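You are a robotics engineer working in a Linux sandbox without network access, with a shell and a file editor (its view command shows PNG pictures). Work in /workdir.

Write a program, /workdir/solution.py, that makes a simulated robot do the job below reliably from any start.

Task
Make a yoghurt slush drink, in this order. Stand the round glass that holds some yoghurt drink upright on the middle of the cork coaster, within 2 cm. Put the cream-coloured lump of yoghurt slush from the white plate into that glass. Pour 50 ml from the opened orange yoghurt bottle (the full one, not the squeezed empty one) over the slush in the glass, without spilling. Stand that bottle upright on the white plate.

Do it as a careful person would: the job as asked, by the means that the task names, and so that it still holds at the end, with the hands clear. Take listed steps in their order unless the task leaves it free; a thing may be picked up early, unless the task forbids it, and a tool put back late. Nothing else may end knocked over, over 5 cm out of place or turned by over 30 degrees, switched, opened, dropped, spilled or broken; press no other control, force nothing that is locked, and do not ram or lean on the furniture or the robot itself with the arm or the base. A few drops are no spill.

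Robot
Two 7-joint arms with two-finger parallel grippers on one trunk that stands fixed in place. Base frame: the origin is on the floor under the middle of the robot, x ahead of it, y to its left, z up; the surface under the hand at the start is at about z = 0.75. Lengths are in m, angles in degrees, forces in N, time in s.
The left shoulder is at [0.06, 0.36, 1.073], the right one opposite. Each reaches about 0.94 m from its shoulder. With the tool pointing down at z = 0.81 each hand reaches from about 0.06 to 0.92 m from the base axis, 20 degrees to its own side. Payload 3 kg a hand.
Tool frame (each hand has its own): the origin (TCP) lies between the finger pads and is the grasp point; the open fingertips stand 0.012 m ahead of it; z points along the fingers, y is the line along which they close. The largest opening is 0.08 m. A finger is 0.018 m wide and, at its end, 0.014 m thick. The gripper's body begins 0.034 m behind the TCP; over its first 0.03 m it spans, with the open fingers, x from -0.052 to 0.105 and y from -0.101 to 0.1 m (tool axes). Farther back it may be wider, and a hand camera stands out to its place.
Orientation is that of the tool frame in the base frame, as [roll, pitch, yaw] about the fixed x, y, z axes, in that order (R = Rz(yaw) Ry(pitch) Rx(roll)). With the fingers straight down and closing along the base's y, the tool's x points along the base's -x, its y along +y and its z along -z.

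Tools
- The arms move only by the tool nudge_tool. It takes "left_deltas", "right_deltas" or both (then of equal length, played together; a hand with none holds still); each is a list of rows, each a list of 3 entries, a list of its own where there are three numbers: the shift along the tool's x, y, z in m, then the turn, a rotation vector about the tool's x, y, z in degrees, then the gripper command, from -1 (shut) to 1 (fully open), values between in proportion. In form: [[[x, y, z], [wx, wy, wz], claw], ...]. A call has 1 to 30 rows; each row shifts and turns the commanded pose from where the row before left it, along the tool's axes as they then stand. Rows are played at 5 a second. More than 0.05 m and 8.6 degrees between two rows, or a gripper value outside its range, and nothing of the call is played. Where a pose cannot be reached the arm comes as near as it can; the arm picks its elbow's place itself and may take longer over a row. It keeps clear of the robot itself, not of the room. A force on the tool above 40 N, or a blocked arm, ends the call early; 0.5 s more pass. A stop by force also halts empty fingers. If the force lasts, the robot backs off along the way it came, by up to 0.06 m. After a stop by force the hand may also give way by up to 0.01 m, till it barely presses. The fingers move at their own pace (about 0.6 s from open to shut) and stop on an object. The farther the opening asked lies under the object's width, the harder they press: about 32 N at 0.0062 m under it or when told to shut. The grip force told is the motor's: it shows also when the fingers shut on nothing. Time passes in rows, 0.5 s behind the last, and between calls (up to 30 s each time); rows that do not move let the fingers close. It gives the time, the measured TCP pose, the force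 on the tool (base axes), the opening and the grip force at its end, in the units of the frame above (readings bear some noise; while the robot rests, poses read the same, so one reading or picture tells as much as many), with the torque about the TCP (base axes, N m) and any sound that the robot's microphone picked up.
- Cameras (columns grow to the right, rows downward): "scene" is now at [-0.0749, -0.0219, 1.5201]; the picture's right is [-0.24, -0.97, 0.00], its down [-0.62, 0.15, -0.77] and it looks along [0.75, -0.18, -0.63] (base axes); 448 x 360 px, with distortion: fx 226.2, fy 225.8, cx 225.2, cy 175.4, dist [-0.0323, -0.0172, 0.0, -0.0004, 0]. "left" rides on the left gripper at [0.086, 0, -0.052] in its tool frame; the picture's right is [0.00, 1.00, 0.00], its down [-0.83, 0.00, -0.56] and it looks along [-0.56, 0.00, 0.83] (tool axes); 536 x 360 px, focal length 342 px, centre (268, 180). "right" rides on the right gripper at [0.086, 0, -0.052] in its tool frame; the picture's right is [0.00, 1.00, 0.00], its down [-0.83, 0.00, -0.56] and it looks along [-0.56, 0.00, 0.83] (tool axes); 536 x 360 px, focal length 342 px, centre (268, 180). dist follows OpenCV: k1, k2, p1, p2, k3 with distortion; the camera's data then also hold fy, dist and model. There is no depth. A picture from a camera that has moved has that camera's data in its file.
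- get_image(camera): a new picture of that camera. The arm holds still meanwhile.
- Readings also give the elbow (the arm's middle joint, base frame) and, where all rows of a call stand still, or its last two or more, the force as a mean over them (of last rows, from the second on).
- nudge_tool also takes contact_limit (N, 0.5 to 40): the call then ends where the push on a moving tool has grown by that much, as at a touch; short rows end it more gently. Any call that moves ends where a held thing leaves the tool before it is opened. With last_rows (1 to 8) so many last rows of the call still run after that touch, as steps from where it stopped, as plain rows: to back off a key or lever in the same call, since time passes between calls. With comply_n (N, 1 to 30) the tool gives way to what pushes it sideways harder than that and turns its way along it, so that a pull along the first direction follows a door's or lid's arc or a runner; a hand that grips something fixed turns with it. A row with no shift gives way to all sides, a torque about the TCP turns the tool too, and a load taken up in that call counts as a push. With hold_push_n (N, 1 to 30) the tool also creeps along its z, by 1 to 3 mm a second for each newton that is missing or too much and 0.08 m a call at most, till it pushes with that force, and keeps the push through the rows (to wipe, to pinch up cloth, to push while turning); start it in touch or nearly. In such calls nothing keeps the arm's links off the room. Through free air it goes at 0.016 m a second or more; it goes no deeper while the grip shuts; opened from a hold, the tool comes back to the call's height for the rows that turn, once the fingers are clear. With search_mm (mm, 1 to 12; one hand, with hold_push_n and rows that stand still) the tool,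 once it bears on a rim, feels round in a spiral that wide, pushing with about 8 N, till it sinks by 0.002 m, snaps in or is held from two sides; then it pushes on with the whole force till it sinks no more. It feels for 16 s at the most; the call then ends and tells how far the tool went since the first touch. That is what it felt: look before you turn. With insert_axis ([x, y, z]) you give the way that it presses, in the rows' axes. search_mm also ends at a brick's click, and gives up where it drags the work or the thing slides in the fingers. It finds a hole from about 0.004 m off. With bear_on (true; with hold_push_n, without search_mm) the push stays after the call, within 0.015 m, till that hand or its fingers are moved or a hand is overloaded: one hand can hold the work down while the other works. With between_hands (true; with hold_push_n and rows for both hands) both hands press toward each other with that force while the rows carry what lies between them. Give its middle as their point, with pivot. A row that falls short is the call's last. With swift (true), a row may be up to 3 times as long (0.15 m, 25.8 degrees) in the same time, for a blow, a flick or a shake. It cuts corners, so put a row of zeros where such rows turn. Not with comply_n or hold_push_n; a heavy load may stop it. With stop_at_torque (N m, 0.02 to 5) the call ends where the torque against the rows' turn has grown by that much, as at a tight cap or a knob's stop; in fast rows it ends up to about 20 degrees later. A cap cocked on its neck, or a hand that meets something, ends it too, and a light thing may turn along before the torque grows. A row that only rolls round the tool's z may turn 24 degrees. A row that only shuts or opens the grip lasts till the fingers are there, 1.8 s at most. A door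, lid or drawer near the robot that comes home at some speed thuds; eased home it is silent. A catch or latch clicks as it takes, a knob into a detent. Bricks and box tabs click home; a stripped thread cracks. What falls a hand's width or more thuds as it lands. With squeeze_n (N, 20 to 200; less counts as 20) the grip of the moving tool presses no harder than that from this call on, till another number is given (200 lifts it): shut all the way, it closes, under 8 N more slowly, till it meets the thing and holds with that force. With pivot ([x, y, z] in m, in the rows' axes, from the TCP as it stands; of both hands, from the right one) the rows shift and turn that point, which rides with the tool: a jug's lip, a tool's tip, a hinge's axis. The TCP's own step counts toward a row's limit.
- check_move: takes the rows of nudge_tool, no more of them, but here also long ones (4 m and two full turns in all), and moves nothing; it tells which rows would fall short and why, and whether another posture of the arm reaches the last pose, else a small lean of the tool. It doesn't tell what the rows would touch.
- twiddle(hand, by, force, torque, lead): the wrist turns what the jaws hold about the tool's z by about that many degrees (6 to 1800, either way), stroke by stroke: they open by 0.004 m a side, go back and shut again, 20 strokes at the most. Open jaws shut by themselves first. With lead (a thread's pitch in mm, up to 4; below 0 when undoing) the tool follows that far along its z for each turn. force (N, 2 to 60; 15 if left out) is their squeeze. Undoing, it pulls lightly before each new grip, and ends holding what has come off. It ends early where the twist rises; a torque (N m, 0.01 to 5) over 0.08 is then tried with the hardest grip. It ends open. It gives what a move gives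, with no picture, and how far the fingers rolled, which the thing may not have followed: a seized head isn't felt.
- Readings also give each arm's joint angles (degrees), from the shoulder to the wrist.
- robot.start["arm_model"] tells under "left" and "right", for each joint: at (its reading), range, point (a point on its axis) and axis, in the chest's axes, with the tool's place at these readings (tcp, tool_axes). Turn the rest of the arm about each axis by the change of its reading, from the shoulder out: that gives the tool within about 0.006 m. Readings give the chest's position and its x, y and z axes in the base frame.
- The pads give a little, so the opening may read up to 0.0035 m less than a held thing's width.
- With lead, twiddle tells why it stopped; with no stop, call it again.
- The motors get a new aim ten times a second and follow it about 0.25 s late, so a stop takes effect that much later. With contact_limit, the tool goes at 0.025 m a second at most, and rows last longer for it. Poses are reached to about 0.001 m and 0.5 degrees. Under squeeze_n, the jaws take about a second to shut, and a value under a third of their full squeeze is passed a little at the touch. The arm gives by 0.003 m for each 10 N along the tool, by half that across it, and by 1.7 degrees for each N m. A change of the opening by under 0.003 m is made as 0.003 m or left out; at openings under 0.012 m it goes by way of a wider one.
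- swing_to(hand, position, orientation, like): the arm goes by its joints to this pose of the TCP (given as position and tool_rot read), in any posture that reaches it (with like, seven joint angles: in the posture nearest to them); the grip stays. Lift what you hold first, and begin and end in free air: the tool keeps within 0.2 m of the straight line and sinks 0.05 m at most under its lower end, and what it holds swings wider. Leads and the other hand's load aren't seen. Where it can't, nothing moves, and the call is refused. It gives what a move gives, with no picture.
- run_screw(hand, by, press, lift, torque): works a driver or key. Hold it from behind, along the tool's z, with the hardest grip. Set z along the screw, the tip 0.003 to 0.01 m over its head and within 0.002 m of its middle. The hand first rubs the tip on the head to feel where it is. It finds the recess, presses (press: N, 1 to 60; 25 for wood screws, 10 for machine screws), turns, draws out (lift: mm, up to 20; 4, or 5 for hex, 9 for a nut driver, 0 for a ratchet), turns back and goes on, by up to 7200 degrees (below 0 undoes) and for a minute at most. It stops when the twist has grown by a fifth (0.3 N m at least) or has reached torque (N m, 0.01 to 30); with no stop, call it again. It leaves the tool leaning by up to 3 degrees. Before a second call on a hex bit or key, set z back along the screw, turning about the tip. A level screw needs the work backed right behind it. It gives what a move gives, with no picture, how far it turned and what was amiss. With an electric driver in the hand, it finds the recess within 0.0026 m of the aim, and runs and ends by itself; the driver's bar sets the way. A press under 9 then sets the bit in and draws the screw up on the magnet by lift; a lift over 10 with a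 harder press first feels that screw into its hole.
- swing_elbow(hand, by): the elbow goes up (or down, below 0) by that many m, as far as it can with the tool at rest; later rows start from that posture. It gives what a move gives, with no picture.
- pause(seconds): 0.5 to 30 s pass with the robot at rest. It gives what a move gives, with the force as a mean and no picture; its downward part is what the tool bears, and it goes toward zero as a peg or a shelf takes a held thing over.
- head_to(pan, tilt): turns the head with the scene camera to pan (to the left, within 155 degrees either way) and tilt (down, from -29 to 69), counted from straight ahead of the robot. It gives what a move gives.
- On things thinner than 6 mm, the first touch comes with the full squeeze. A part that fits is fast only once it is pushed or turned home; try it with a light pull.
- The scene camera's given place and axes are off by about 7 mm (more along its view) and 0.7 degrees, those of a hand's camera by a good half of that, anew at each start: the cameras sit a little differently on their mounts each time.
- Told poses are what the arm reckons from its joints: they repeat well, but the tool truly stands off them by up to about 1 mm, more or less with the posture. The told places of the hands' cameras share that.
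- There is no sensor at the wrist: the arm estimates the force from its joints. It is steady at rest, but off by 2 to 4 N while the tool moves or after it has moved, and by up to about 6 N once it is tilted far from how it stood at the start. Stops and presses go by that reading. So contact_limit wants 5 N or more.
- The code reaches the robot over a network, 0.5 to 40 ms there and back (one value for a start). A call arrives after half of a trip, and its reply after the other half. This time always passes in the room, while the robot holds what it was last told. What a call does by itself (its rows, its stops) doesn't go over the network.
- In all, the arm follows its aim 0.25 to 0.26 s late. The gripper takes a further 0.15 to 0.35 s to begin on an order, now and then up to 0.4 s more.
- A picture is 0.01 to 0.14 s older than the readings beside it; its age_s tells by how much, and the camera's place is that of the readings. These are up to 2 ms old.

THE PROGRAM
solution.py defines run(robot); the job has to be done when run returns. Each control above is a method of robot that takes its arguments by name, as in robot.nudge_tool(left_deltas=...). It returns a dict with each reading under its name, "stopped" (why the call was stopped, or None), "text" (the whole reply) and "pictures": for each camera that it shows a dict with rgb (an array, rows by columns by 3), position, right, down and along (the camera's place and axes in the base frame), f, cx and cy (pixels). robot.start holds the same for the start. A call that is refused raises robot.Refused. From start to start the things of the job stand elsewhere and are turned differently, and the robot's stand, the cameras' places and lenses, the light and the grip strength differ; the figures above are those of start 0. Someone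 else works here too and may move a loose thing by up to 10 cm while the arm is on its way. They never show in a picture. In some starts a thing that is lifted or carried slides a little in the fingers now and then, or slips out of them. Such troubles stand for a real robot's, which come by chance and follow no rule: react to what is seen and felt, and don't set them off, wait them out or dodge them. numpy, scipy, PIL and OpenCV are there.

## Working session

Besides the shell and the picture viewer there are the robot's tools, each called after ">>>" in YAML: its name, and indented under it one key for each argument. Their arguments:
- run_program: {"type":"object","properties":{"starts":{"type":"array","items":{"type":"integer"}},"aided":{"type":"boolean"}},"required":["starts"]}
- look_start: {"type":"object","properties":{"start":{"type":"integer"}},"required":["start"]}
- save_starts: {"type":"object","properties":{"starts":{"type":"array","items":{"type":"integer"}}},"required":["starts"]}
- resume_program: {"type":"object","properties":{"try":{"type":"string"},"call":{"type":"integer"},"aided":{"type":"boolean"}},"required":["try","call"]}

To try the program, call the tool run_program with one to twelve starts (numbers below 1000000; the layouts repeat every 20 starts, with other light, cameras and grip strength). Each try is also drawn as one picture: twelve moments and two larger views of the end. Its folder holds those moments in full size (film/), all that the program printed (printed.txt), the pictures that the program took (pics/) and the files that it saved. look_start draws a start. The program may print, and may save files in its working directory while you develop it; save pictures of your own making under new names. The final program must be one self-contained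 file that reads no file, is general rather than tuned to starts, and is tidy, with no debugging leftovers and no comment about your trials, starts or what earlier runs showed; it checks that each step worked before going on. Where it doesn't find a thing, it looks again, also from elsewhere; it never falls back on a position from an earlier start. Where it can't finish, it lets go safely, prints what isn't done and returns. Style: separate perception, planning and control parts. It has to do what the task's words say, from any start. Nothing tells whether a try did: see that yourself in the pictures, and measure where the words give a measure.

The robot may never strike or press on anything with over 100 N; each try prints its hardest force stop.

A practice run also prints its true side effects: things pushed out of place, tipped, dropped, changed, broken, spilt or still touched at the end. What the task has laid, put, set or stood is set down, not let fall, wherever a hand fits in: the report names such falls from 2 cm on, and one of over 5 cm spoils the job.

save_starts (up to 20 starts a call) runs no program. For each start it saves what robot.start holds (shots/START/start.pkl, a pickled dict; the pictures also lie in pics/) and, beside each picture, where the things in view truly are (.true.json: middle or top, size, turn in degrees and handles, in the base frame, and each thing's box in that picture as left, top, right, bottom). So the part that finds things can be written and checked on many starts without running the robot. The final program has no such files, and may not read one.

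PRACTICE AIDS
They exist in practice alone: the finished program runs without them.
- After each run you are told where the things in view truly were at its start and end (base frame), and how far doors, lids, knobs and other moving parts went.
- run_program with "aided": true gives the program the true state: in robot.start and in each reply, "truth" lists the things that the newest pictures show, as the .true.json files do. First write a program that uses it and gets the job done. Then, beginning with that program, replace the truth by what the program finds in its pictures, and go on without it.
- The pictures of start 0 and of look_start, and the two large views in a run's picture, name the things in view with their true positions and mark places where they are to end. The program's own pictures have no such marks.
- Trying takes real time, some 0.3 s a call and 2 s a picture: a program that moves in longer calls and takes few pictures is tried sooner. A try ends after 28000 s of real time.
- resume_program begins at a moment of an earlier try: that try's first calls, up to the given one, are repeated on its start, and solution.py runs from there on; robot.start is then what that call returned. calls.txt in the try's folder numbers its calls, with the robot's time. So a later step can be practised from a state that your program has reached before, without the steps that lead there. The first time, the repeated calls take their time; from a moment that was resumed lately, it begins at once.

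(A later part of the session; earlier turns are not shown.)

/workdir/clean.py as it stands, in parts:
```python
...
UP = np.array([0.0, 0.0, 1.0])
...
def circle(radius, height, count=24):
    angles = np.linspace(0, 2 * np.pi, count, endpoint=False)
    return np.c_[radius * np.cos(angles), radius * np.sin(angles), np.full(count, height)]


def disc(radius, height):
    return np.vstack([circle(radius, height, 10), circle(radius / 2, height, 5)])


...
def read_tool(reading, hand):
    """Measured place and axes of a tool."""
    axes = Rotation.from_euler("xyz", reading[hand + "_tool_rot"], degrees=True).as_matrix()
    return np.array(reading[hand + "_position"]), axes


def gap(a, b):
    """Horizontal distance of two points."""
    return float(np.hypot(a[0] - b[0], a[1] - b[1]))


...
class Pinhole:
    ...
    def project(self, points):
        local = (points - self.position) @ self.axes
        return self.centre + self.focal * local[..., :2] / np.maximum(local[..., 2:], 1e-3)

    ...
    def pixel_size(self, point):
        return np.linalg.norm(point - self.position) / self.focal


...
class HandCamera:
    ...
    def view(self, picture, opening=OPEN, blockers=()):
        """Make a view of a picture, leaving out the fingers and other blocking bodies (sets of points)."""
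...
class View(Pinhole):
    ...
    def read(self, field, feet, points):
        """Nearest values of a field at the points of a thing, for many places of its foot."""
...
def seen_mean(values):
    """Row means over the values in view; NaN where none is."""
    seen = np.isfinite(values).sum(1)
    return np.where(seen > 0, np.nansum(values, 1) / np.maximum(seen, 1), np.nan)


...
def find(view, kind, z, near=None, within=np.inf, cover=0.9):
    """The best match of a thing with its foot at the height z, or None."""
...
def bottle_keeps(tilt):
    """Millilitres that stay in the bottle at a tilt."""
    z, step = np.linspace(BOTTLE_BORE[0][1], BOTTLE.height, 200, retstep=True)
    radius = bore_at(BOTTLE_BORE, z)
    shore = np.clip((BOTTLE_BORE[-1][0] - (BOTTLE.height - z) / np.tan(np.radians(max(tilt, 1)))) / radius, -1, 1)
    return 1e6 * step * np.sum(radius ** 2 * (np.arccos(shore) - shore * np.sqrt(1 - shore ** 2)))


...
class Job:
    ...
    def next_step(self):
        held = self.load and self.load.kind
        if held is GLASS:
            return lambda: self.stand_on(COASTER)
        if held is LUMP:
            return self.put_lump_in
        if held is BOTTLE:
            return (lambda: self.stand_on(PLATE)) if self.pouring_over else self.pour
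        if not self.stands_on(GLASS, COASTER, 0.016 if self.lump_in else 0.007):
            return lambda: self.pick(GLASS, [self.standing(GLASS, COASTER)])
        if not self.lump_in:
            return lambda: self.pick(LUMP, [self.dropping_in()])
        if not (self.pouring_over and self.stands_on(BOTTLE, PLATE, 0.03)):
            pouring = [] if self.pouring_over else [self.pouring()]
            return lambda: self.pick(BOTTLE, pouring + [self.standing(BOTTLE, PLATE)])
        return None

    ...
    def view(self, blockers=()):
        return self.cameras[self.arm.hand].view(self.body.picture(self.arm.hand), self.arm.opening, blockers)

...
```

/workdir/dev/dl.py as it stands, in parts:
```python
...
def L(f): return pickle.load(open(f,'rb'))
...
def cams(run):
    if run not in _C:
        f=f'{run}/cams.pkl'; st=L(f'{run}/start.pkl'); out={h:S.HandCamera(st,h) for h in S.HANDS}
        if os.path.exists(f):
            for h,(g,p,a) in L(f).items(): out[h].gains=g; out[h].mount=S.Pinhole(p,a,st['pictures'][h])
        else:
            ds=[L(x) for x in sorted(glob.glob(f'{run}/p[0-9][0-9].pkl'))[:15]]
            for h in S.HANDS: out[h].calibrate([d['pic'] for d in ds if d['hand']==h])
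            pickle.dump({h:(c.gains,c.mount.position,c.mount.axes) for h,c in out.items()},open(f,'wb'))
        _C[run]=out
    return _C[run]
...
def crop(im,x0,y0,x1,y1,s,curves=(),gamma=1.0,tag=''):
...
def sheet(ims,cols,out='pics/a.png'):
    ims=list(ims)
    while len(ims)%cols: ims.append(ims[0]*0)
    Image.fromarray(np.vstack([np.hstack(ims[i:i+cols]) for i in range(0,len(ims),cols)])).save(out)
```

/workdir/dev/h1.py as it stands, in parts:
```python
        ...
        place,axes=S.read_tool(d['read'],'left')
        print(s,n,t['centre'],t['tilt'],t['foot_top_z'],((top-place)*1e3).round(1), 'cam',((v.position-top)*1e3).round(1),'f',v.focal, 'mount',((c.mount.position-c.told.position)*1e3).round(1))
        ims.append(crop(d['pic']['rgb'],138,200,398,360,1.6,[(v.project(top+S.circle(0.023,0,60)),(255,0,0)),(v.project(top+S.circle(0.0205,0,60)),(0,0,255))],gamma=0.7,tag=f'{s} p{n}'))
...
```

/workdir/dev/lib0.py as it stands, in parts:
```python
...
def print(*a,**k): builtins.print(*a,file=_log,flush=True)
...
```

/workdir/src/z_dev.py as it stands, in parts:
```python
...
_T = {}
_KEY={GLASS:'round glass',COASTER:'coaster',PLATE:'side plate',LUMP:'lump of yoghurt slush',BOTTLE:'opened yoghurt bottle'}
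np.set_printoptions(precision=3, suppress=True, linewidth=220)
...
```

View /workdir/pics/a.png

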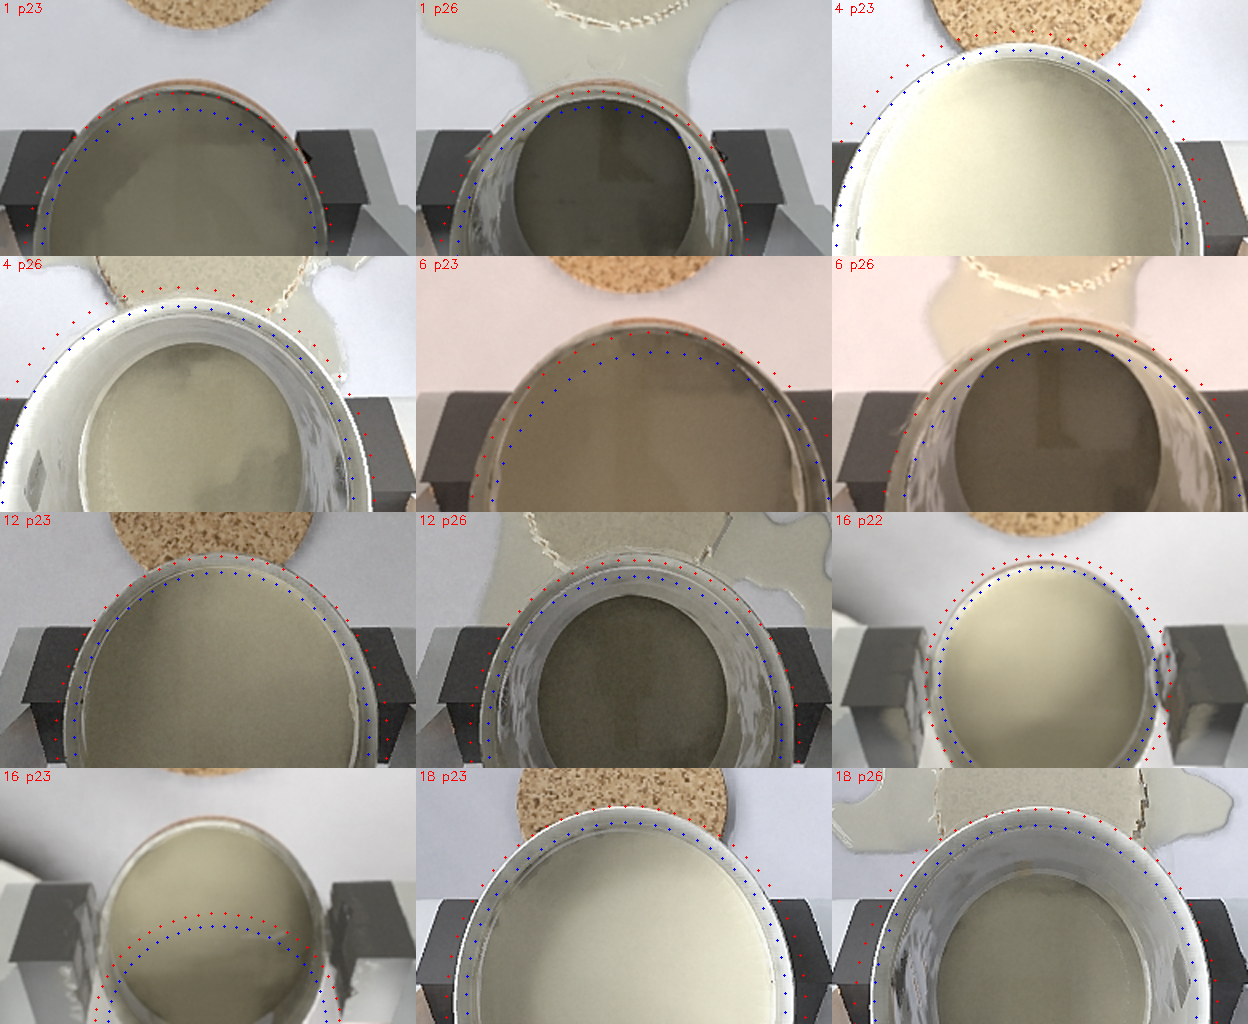

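```bash
cd /workdir && cat > dev/g3.py <<'E'
from dl import *
import itertools,time
from clean import circle, UP, seen_mean
BORE = ((0.0155,0.002),(0.016,0.012),(0.0185,0.027),(0.021,0.034),(0.020,0.05),(0.022,0.075),(0.022,0.087),(0.0218,0.097))
def bore_at(z):
    r,h=np.array(BORE).T; return np.interp(z,h,r)
def drink_outline(eye, mouth, depth):
    shore = mouth + circle(bore_at(0.097 - depth), -depth, 60)
    seen = eye + (shore - eye) * (eye[2] - mouth[2]) / (eye[2] - shore[0, 2]) - mouth
    return seen * np.minimum(1, BORE[-1][0] / np.linalg.norm(seen, axis=1, keepdims=True))
def find_drink(view, mouth, slides, depths, c=0.03, T=0.015, k=2.0):
    shifts = np.array(list(itertools.product(*[np.arange(-0.007, 0.0071, 0.0005)] * 2, [0.0])))
    states, scores = [], []
    for slide, depth in np.broadcast(slides, depths):
        centre = mouth - slide * UP
        outline = drink_outline(view.position, centre, depth)
        outward = outline - outline.mean(0)
        outward *= k * view.pixel_size(centre) / np.linalg.norm(outward, axis=1, keepdims=True)
        inner, outer = (view.read("warm", centre + shifts, outline + side * outward) for side in (-1, 1))
        scores.append(np.nan_to_num(seen_mean(np.tanh((inner - outer) / c))))
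        states.append(np.c_[centre + shifts, np.full(len(shifts), depth)])
    scores, states = np.array(scores), np.array(states)
    w=np.exp((scores - scores.max()) / T)
    state = np.average(states.reshape(-1,4), 0, w.ravel())
    return state[:3], state[3], scores.max(), scores.max(1)
if __name__=='__main__':
  ims=[]
  for s,ml,a,b in ((1,42,23,26),(4,42,23,26),(6,43,23,26),(9,43,27,30),(12,44,23,26),(16,0,22,0),(18,41,23,26),(27,43,23,26)):
    out=[];d0=[]
    for n in (16,17,18,19):
        d,v=view(f'runs/017_start{s}/p{n}.pkl')
        t=time.time()
        m,dep,sc,curve=find_drink(v,d['feet']['opened bottle']+0.097*UP,0,np.arange(0.004,0.035,0.0005))
        out.append(f'{dep*1e3:4.1f}({sc:.2f})'); d0.append(dep)
    for n in (a,b):
        if not n: ims.append(ims[0]*0); continue
        d=L(f'runs/017_start{s}/p{n}.pkl'); c=cams(f'runs/017_start{s}')['left']; v=c.view(d['pic'],0.3)
        t=d['truth']['opened yoghurt bottle']; top=np.array(t['centre'])+[0,0,0.0485]
        place,axes=S.read_tool(d['read'],'left')
        t0=time.time()
        if n==a:
            m,dep,sc,curve=find_drink(v,place+0.019*UP,np.arange(-0.005,0.04,0.001),d0[0]); m0=m-place
        else:
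            m,dep,sc,curve=find_drink(v,place+m0,0,np.arange(0.004,0.075,0.001))
        out.append(f'| {((m-top)*1e3).round(1)} d {dep*1e3:4.1f} ({sc:.2f}) {time.time()-t0:.1f}s')
        ims.append(crop(np.nan_to_num(v.fields['warm']*1500+40),148,220,388,360,1.3,[(v.project(m+drink_outline(v.position,m,dep)),(255,0,0))],tag=f'{s} p{n}'))
    print(s,ml,*out)
  sheet(ims,4)
E
python dev/g3.py
```

```text
1 42  8.4(0.81)  8.9(0.75)  9.2(0.86)  4.8(0.56) | [-0.3  2.9  0. ] d  8.4 (0.81) 0.2s | [0.1 0.8 0.3] d 32.5 (0.80) 0.4s
4 42  8.7(0.81)  8.9(0.76)  9.1(0.84) 22.7(0.53) | [-1.5 -0.8  2.7] d  8.7 (0.79) 0.2s | [-0.9 -0.9  3. ] d 42.9 (0.90) 0.4s
6 43  8.4(0.84) 11.9(0.76)  8.7(0.85)  5.9(0.75) | [-1.2  0.3 -6.7] d  8.4 (0.84) 0.2s | [-0.5 -0.6 -6.4] d 37.9 (0.95) 0.4s
9 43  9.2(0.81) 33.2(0.78)  8.6(0.87)  8.3(0.79) | [ -0.2   0.6 -10.7] d  9.2 (0.85) 0.2s | [ -0.6   0.8 -10. ] d 34.8 (0.80) 0.4s
12 44  8.2(0.83)  8.2(0.76)  8.5(0.89)  7.1(0.70) | [-0.7  0.3  1.6] d  8.2 (0.78) 0.3s | [-0.4  1.1  2.4] d 43.2 (0.93) 0.4s
16 0  8.6(0.85)  8.8(0.79)  8.7(0.83)  7.1(0.88) | [-2.  -0.8 -6.2] d  8.6 (0.86) 0.2s
18 41  8.9(0.83)  9.1(0.80)  8.6(0.78)  8.5(0.80) | [-1.2 -1.4  1.3] d  8.9 (0.59) 0.2s | [-1.3  0.   1.1] d 41.5 (0.81) 0.4s
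27 43  8.5(0.79)  8.6(0.74)  8.8(0.85)  4.3(0.56) | [ 0.4 -1.  -6.5] d  8.5 (0.75) 0.2s | [-0.4 -0.8 -7.5] d 37.2 (0.96) 0.4s
```

View /workdir/pics/a.png

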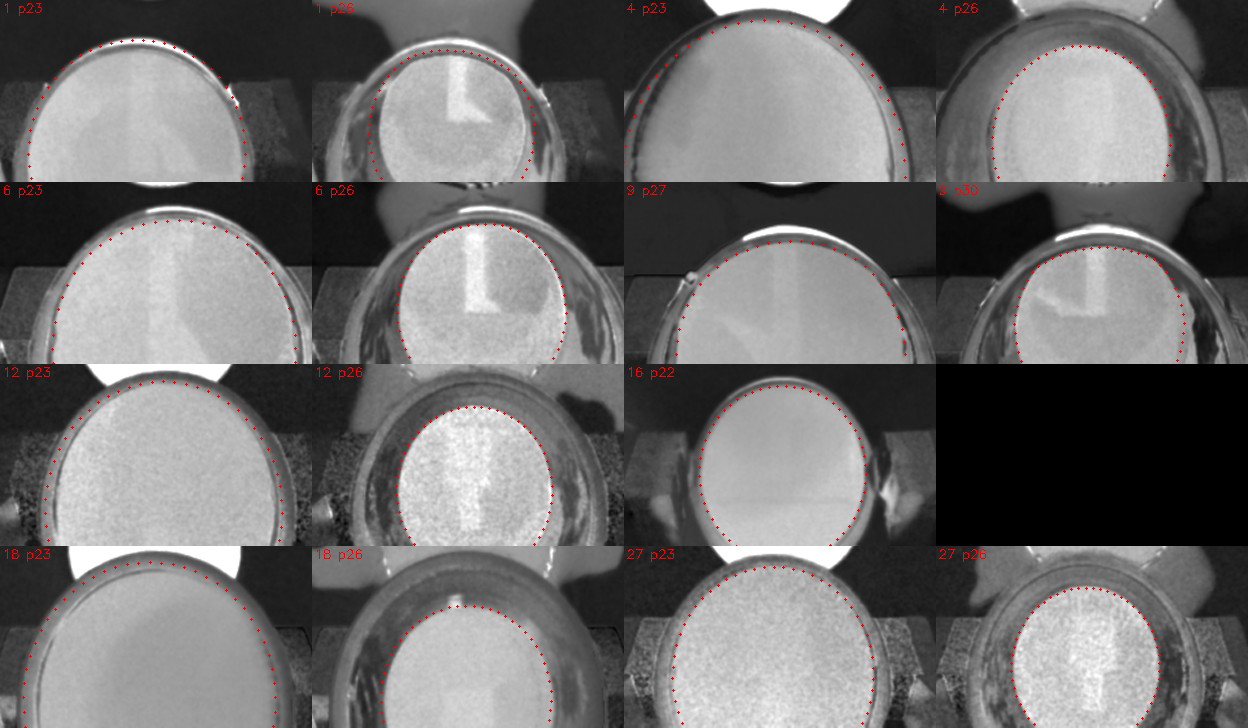

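```bash
cd /workdir && cat > dev/g4.py <<'E'
from dl import *
import itertools,time
from clean import circle, UP, seen_mean
BORE = ((0.0155,0.002),(0.016,0.012),(0.0185,0.027),(0.0204,0.034),(0.0204,0.097))
S.BOTTLE_BORE=BORE
LIP=0.0217
def bore_at(z):
    r,h=np.array(BORE).T; return np.interp(z,h,r)
def shore_of(eye,mouth,depth):
    shore = circle(bore_at(0.097 - depth), 0.0, 90)
    seen = (eye-mouth) + (shore - depth*UP - (eye-mouth)) * (eye[2] - mouth[2]) / (eye[2] - mouth[2]+depth)
    return shore[np.linalg.norm(seen,axis=1)<LIP-0.0005]
def find_drink(view, mouth, slides, depths, c=0.02, k=2.0):
    shifts = np.array(list(itertools.product(*[np.arange(-0.007, 0.0071, 0.0005)] * 2, [0.0])))
    def steps(field,centre,ring,k):
        outward = k * view.pixel_size(centre) * ring / np.linalg.norm(ring, axis=1, keepdims=True)
        return view.read(field, centre + shifts, ring - outward) - view.read(field, centre + shifts, ring + outward)
    best=(-9,)
    lip=circle(LIP,0.0,90)
    for slide in slides:
        centre = mouth - slide * UP
        L_=np.nan_to_num(seen_mean(np.tanh(np.hypot(steps("warm",centre,lip,k)/0.04, steps("light",centre,lip,k)/0.3))))
        for depth in depths:
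            sh=shore_of(view.position,centre,depth)
            if len(sh)<10: continue
            S_=np.nan_to_num(seen_mean(np.tanh(steps("warm",centre-depth*UP,sh,k)/c)))
            i=(L_+S_).argmax()
            if L_[i]+S_[i]>best[0]: best=(L_[i]+S_[i],centre+shifts[i],depth,L_[i],S_[i])
    return best[1:]
if __name__=='__main__':
  print([ (t,round(S.bottle_keeps(t),1)) for t in (1,15,20,25,30,40,50,60,63,66,69,72,76,80)])
  ims=[]
  for s,ml,a,b in ((1,42,23,26),(4,42,23,26),(6,43,23,26),(9,43,27,30),(12,44,23,26),(16,0,22,0),(18,41,23,26),(27,43,23,26)):
    out=[];d0=[]
    for n in (16,17,18,19):
        d,v=view(f'runs/017_start{s}/p{n}.pkl')
        m,dep,l,sc=find_drink(v,d['feet']['opened bottle']+0.097*UP,[0],np.arange(0.003,0.035,0.0005))
        out.append(f'{dep*1e3:4.1f}({l:.2f} {sc:.2f})'); d0.append(dep)
    for n in (a,b):
        if not n: ims.append(ims[0]*0); continue
        d=L(f'runs/017_start{s}/p{n}.pkl'); c=cams(f'runs/017_start{s}')['left']; v=c.view(d['pic'],0.3)
        t=d['truth']['opened yoghurt bottle']; top=np.array(t['centre'])+[0,0,0.0485]
        place,axes=S.read_tool(d['read'],'left')
        t0=time.time()
        if n==a:
            m,dep,l,sc=find_drink(v,place+0.019*UP,np.arange(-0.005,0.04,0.001),d0[:1]); m0=m-place
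        else:
            m,dep,l,sc=find_drink(v,place+m0,[0],np.arange(0.004,0.075,0.001))
        out.append(f'| {((m-top)*1e3).round(1)} d {dep*1e3:4.1f} ({l:.2f} {sc:.2f})')
        ims.append(crop(np.nan_to_num(v.fields['warm']*1500+40),148,220,388,360,1.3,[(v.project(m+circle(LIP,0,60)),(0,0,255)),(v.project(m-dep*UP+shore_of(v.position,m,dep)),(255,0,0))],tag=f'{s} p{n}'))
    print(s,ml,*out)
  sheet(ims,4)
E
python dev/g4.py
```

```text
[(1, np.float64(112.2)), (15, np.float64(105.6)), (20, np.float64(103.0)), (25, np.float64(100.3)), (30, np.float64(97.3)), (40, np.float64(90.3)), (50, np.float64(80.9)), (60, np.float64(66.6)), (63, np.float64(60.9)), (66, np.float64(54.3)), (69, np.float64(46.8)), (72, np.float64(38.2)), (76, np.float64(26.4)), (80, np.float64(15.5))]
1 42  7.5(0.86 0.78)  8.0(0.86 0.76)  3.5(0.73 0.84)  5.5(0.86 0.70) | [-0.3  1.8  2.2] d  7.5 (0.97 0.88) | [0.2 0.1 2.5] d 42.0 (0.86 0.88)
4 42  7.0(0.85 0.79)  7.5(0.77 0.81)  6.5(0.73 0.78)  5.5(0.84 0.54) | [-0.  -0.8 -3. ] d  7.0 (0.75 0.76) | [-0.2 -0.4 -2.7] d 39.0 (0.73 0.95)
6 43  5.5(0.82 0.84)  3.0(0.79 0.68)  5.0(0.76 0.79)  3.0(0.92 0.70) | [-2.   1.8 -3.4] d  5.5 (0.89 0.89) | [-0.3 -0.1 -3.1] d 39.0 (0.74 0.98)
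9 43  6.5(0.69 0.83)  8.0(0.60 0.66)  3.5(0.74 0.81)  6.5(0.92 0.68) | [ 0.3  2.1 -2.3] d  6.5 (0.88 0.95) | [-0.2  1.6 -1.6] d 42.0 (0.82 0.82)
12 44  6.0(0.85 0.81)  6.5(0.77 0.76)  5.5(0.76 0.82)  6.0(0.88 0.67) | [-1.1  1.7 -1.1] d  6.0 (0.85 0.84) | [-0.8  1.  -0.3] d 42.0 (0.79 0.89)
16 0  5.5(0.75 0.83)  7.5(0.76 0.71)  5.5(0.75 0.79)  4.0(0.92 0.91) | [-1.2  0.2  0. ] d  5.5 (0.79 0.95)
18 41  8.0(0.79 0.72)  8.0(0.72 0.71)  6.0(0.81 0.68)  6.0(0.81 0.75) | [-0.8  0.1  0.1] d  8.0 (0.89 0.71) | [-1.2  1.  -0.1] d 42.0 (0.85 0.88)
27 43  6.5(0.78 0.78)  7.5(0.82 0.74)  5.5(0.72 0.79)  6.0(0.84 0.58) | [ 0.4 -1.   0.3] d  6.5 (0.93 0.81) | [ 0.1 -0.3 -0.7] d 41.0 (0.68 0.99)
```

View /workdir/pics/a.png

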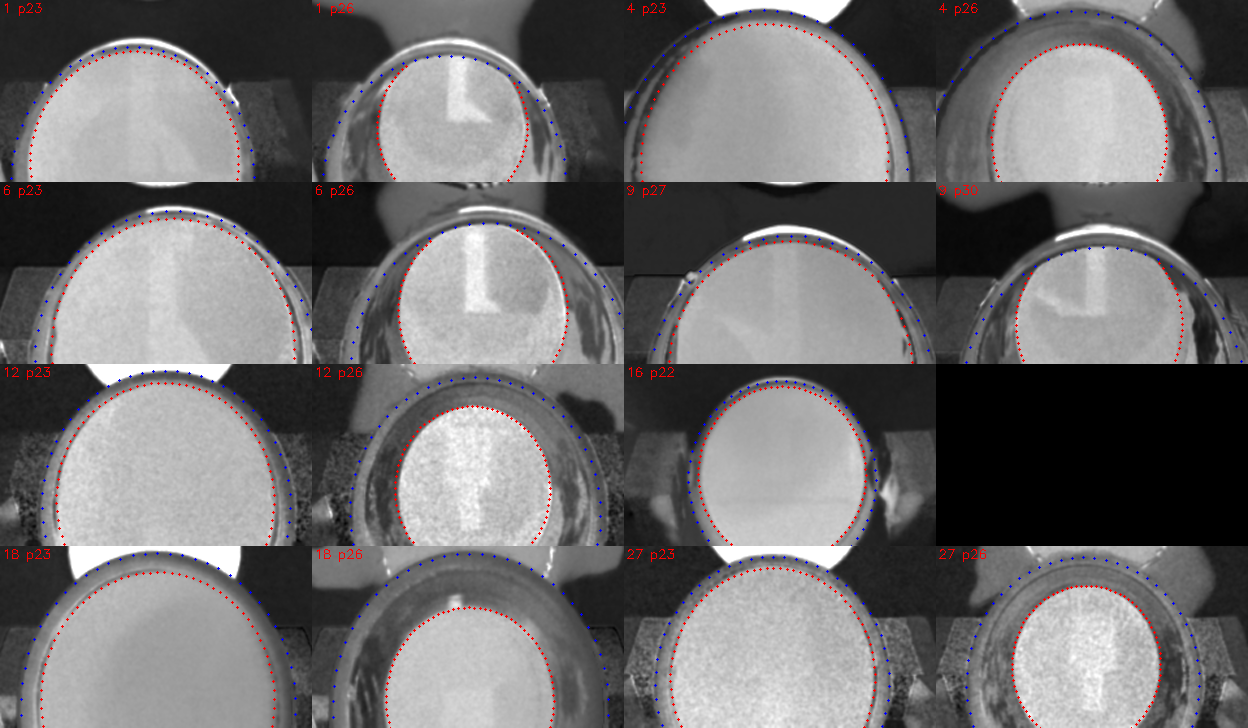

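```bash
cd /workdir && cat > dev/l1.py <<'E'
from dl import *
ims=[]
for run in sorted(glob.glob('runs/00[78]_start*')+glob.glob('runs/01[0]_start*')):
    if not os.path.exists(run+'/start.pkl'): continue
    for f in sorted(glob.glob(run+'/p[0-9][0-9].pkl'))[15:]:
        d=L(f)
        if d['load'] or not ('put_lump_in' in d['by'] or 'stand_on' in d['by']) or 'round glass' not in d['truth']: continue
        d,v=view(f); t=d['truth']['round glass']; foot=np.r_[t['centre'][:2],0.756]
        if S.gap(foot,v.position)>0.25: continue
        r=[float(np.nanmean(v.read('rough',foot[None],S.disc(0.012,z)))) for z in (0.025,0.04)]
        sg=S.find(v,S.LUMP,foot[2]+0.008,foot,0.015,0.5)
        print(f,d['by'][-3:],np.round(r,3),sg and round(sg.score,2), d['truth'].get('lump of yoghurt slush',{}).get('foot_top_z'))
        q=v.project(foot+[0,0,0.05]).astype(int).clip([80,80],[536-80,360-80])
        ims.append(crop(d['pic']['rgb'],q[0]-80,q[1]-80,q[0]+80,q[1]+80,1.3,tag=f[5:]))
sheet(ims[:18],6)
E
python dev/l1.py
```

```text
runs/008_start0/p20.pkl ['g', 'spot', 'view'] [0.049 0.051] 0.28 [0.756, 0.798]
runs/008_start0/p21.pkl ['g', 'spot', 'view'] [0.049 0.05 ] 0.28 [0.756, 0.798]
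runs/008_start0/p26.pkl ['g', 'spot', 'view'] [0.078 0.088] 0.26 [0.758, 0.808]
runs/008_start0/p31.pkl ['g', 'spot', 'view'] [0.074 0.086] 0.16 [0.76, 0.807]
runs/008_start0/p32.pkl ['g', 'spot', 'view'] [0.082 0.092] 0.23 [0.761, 0.806]
runs/008_start13/p20.pkl ['g', 'spot', 'view'] [0.063 0.05 ] 0.29 [0.756, 0.798]
runs/008_start13/p21.pkl ['g', 'spot', 'view'] [0.062 0.052] 0.31 [0.756, 0.798]
runs/008_start13/p26.pkl ['g', 'spot', 'view'] [0.092 0.075] 0.15 [0.759, 0.804]
runs/010_start0/p20.pkl ['g', 'spot', 'view'] [0.104 0.094] 0.45 [0.756, 0.798]
runs/010_start0/p21.pkl ['g', 'spot', 'view'] [0.104 0.085] 0.47 [0.756, 0.798]
runs/010_start0/p26.pkl ['g', 'spot', 'view'] [0.131 0.108] 0.31 [0.759, 0.805]
runs/010_start0/p35.pkl ['g', 'spot', 'view'] [0.005 0.005] None [0.769, 0.816]
runs/010_start0/p36.pkl ['g', 'spot', 'view'] [0.004 0.005] None [0.769, 0.816]
runs/010_start13/p24.pkl ['g', 'spot', 'view'] [0.051 0.052] 0.33 [0.756, 0.798]
runs/010_start13/p25.pkl ['g', 'spot', 'view'] [0.056 0.051] 0.31 [0.756, 0.798]
runs/010_start13/p30.pkl ['g', 'spot', 'view'] [0.084 0.088] 0.23 [0.759, 0.805]
runs/010_start13/p45.pkl ['g', 'spot', 'view'] [0.03  0.055] 0.23 [0.771, 0.817]
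```

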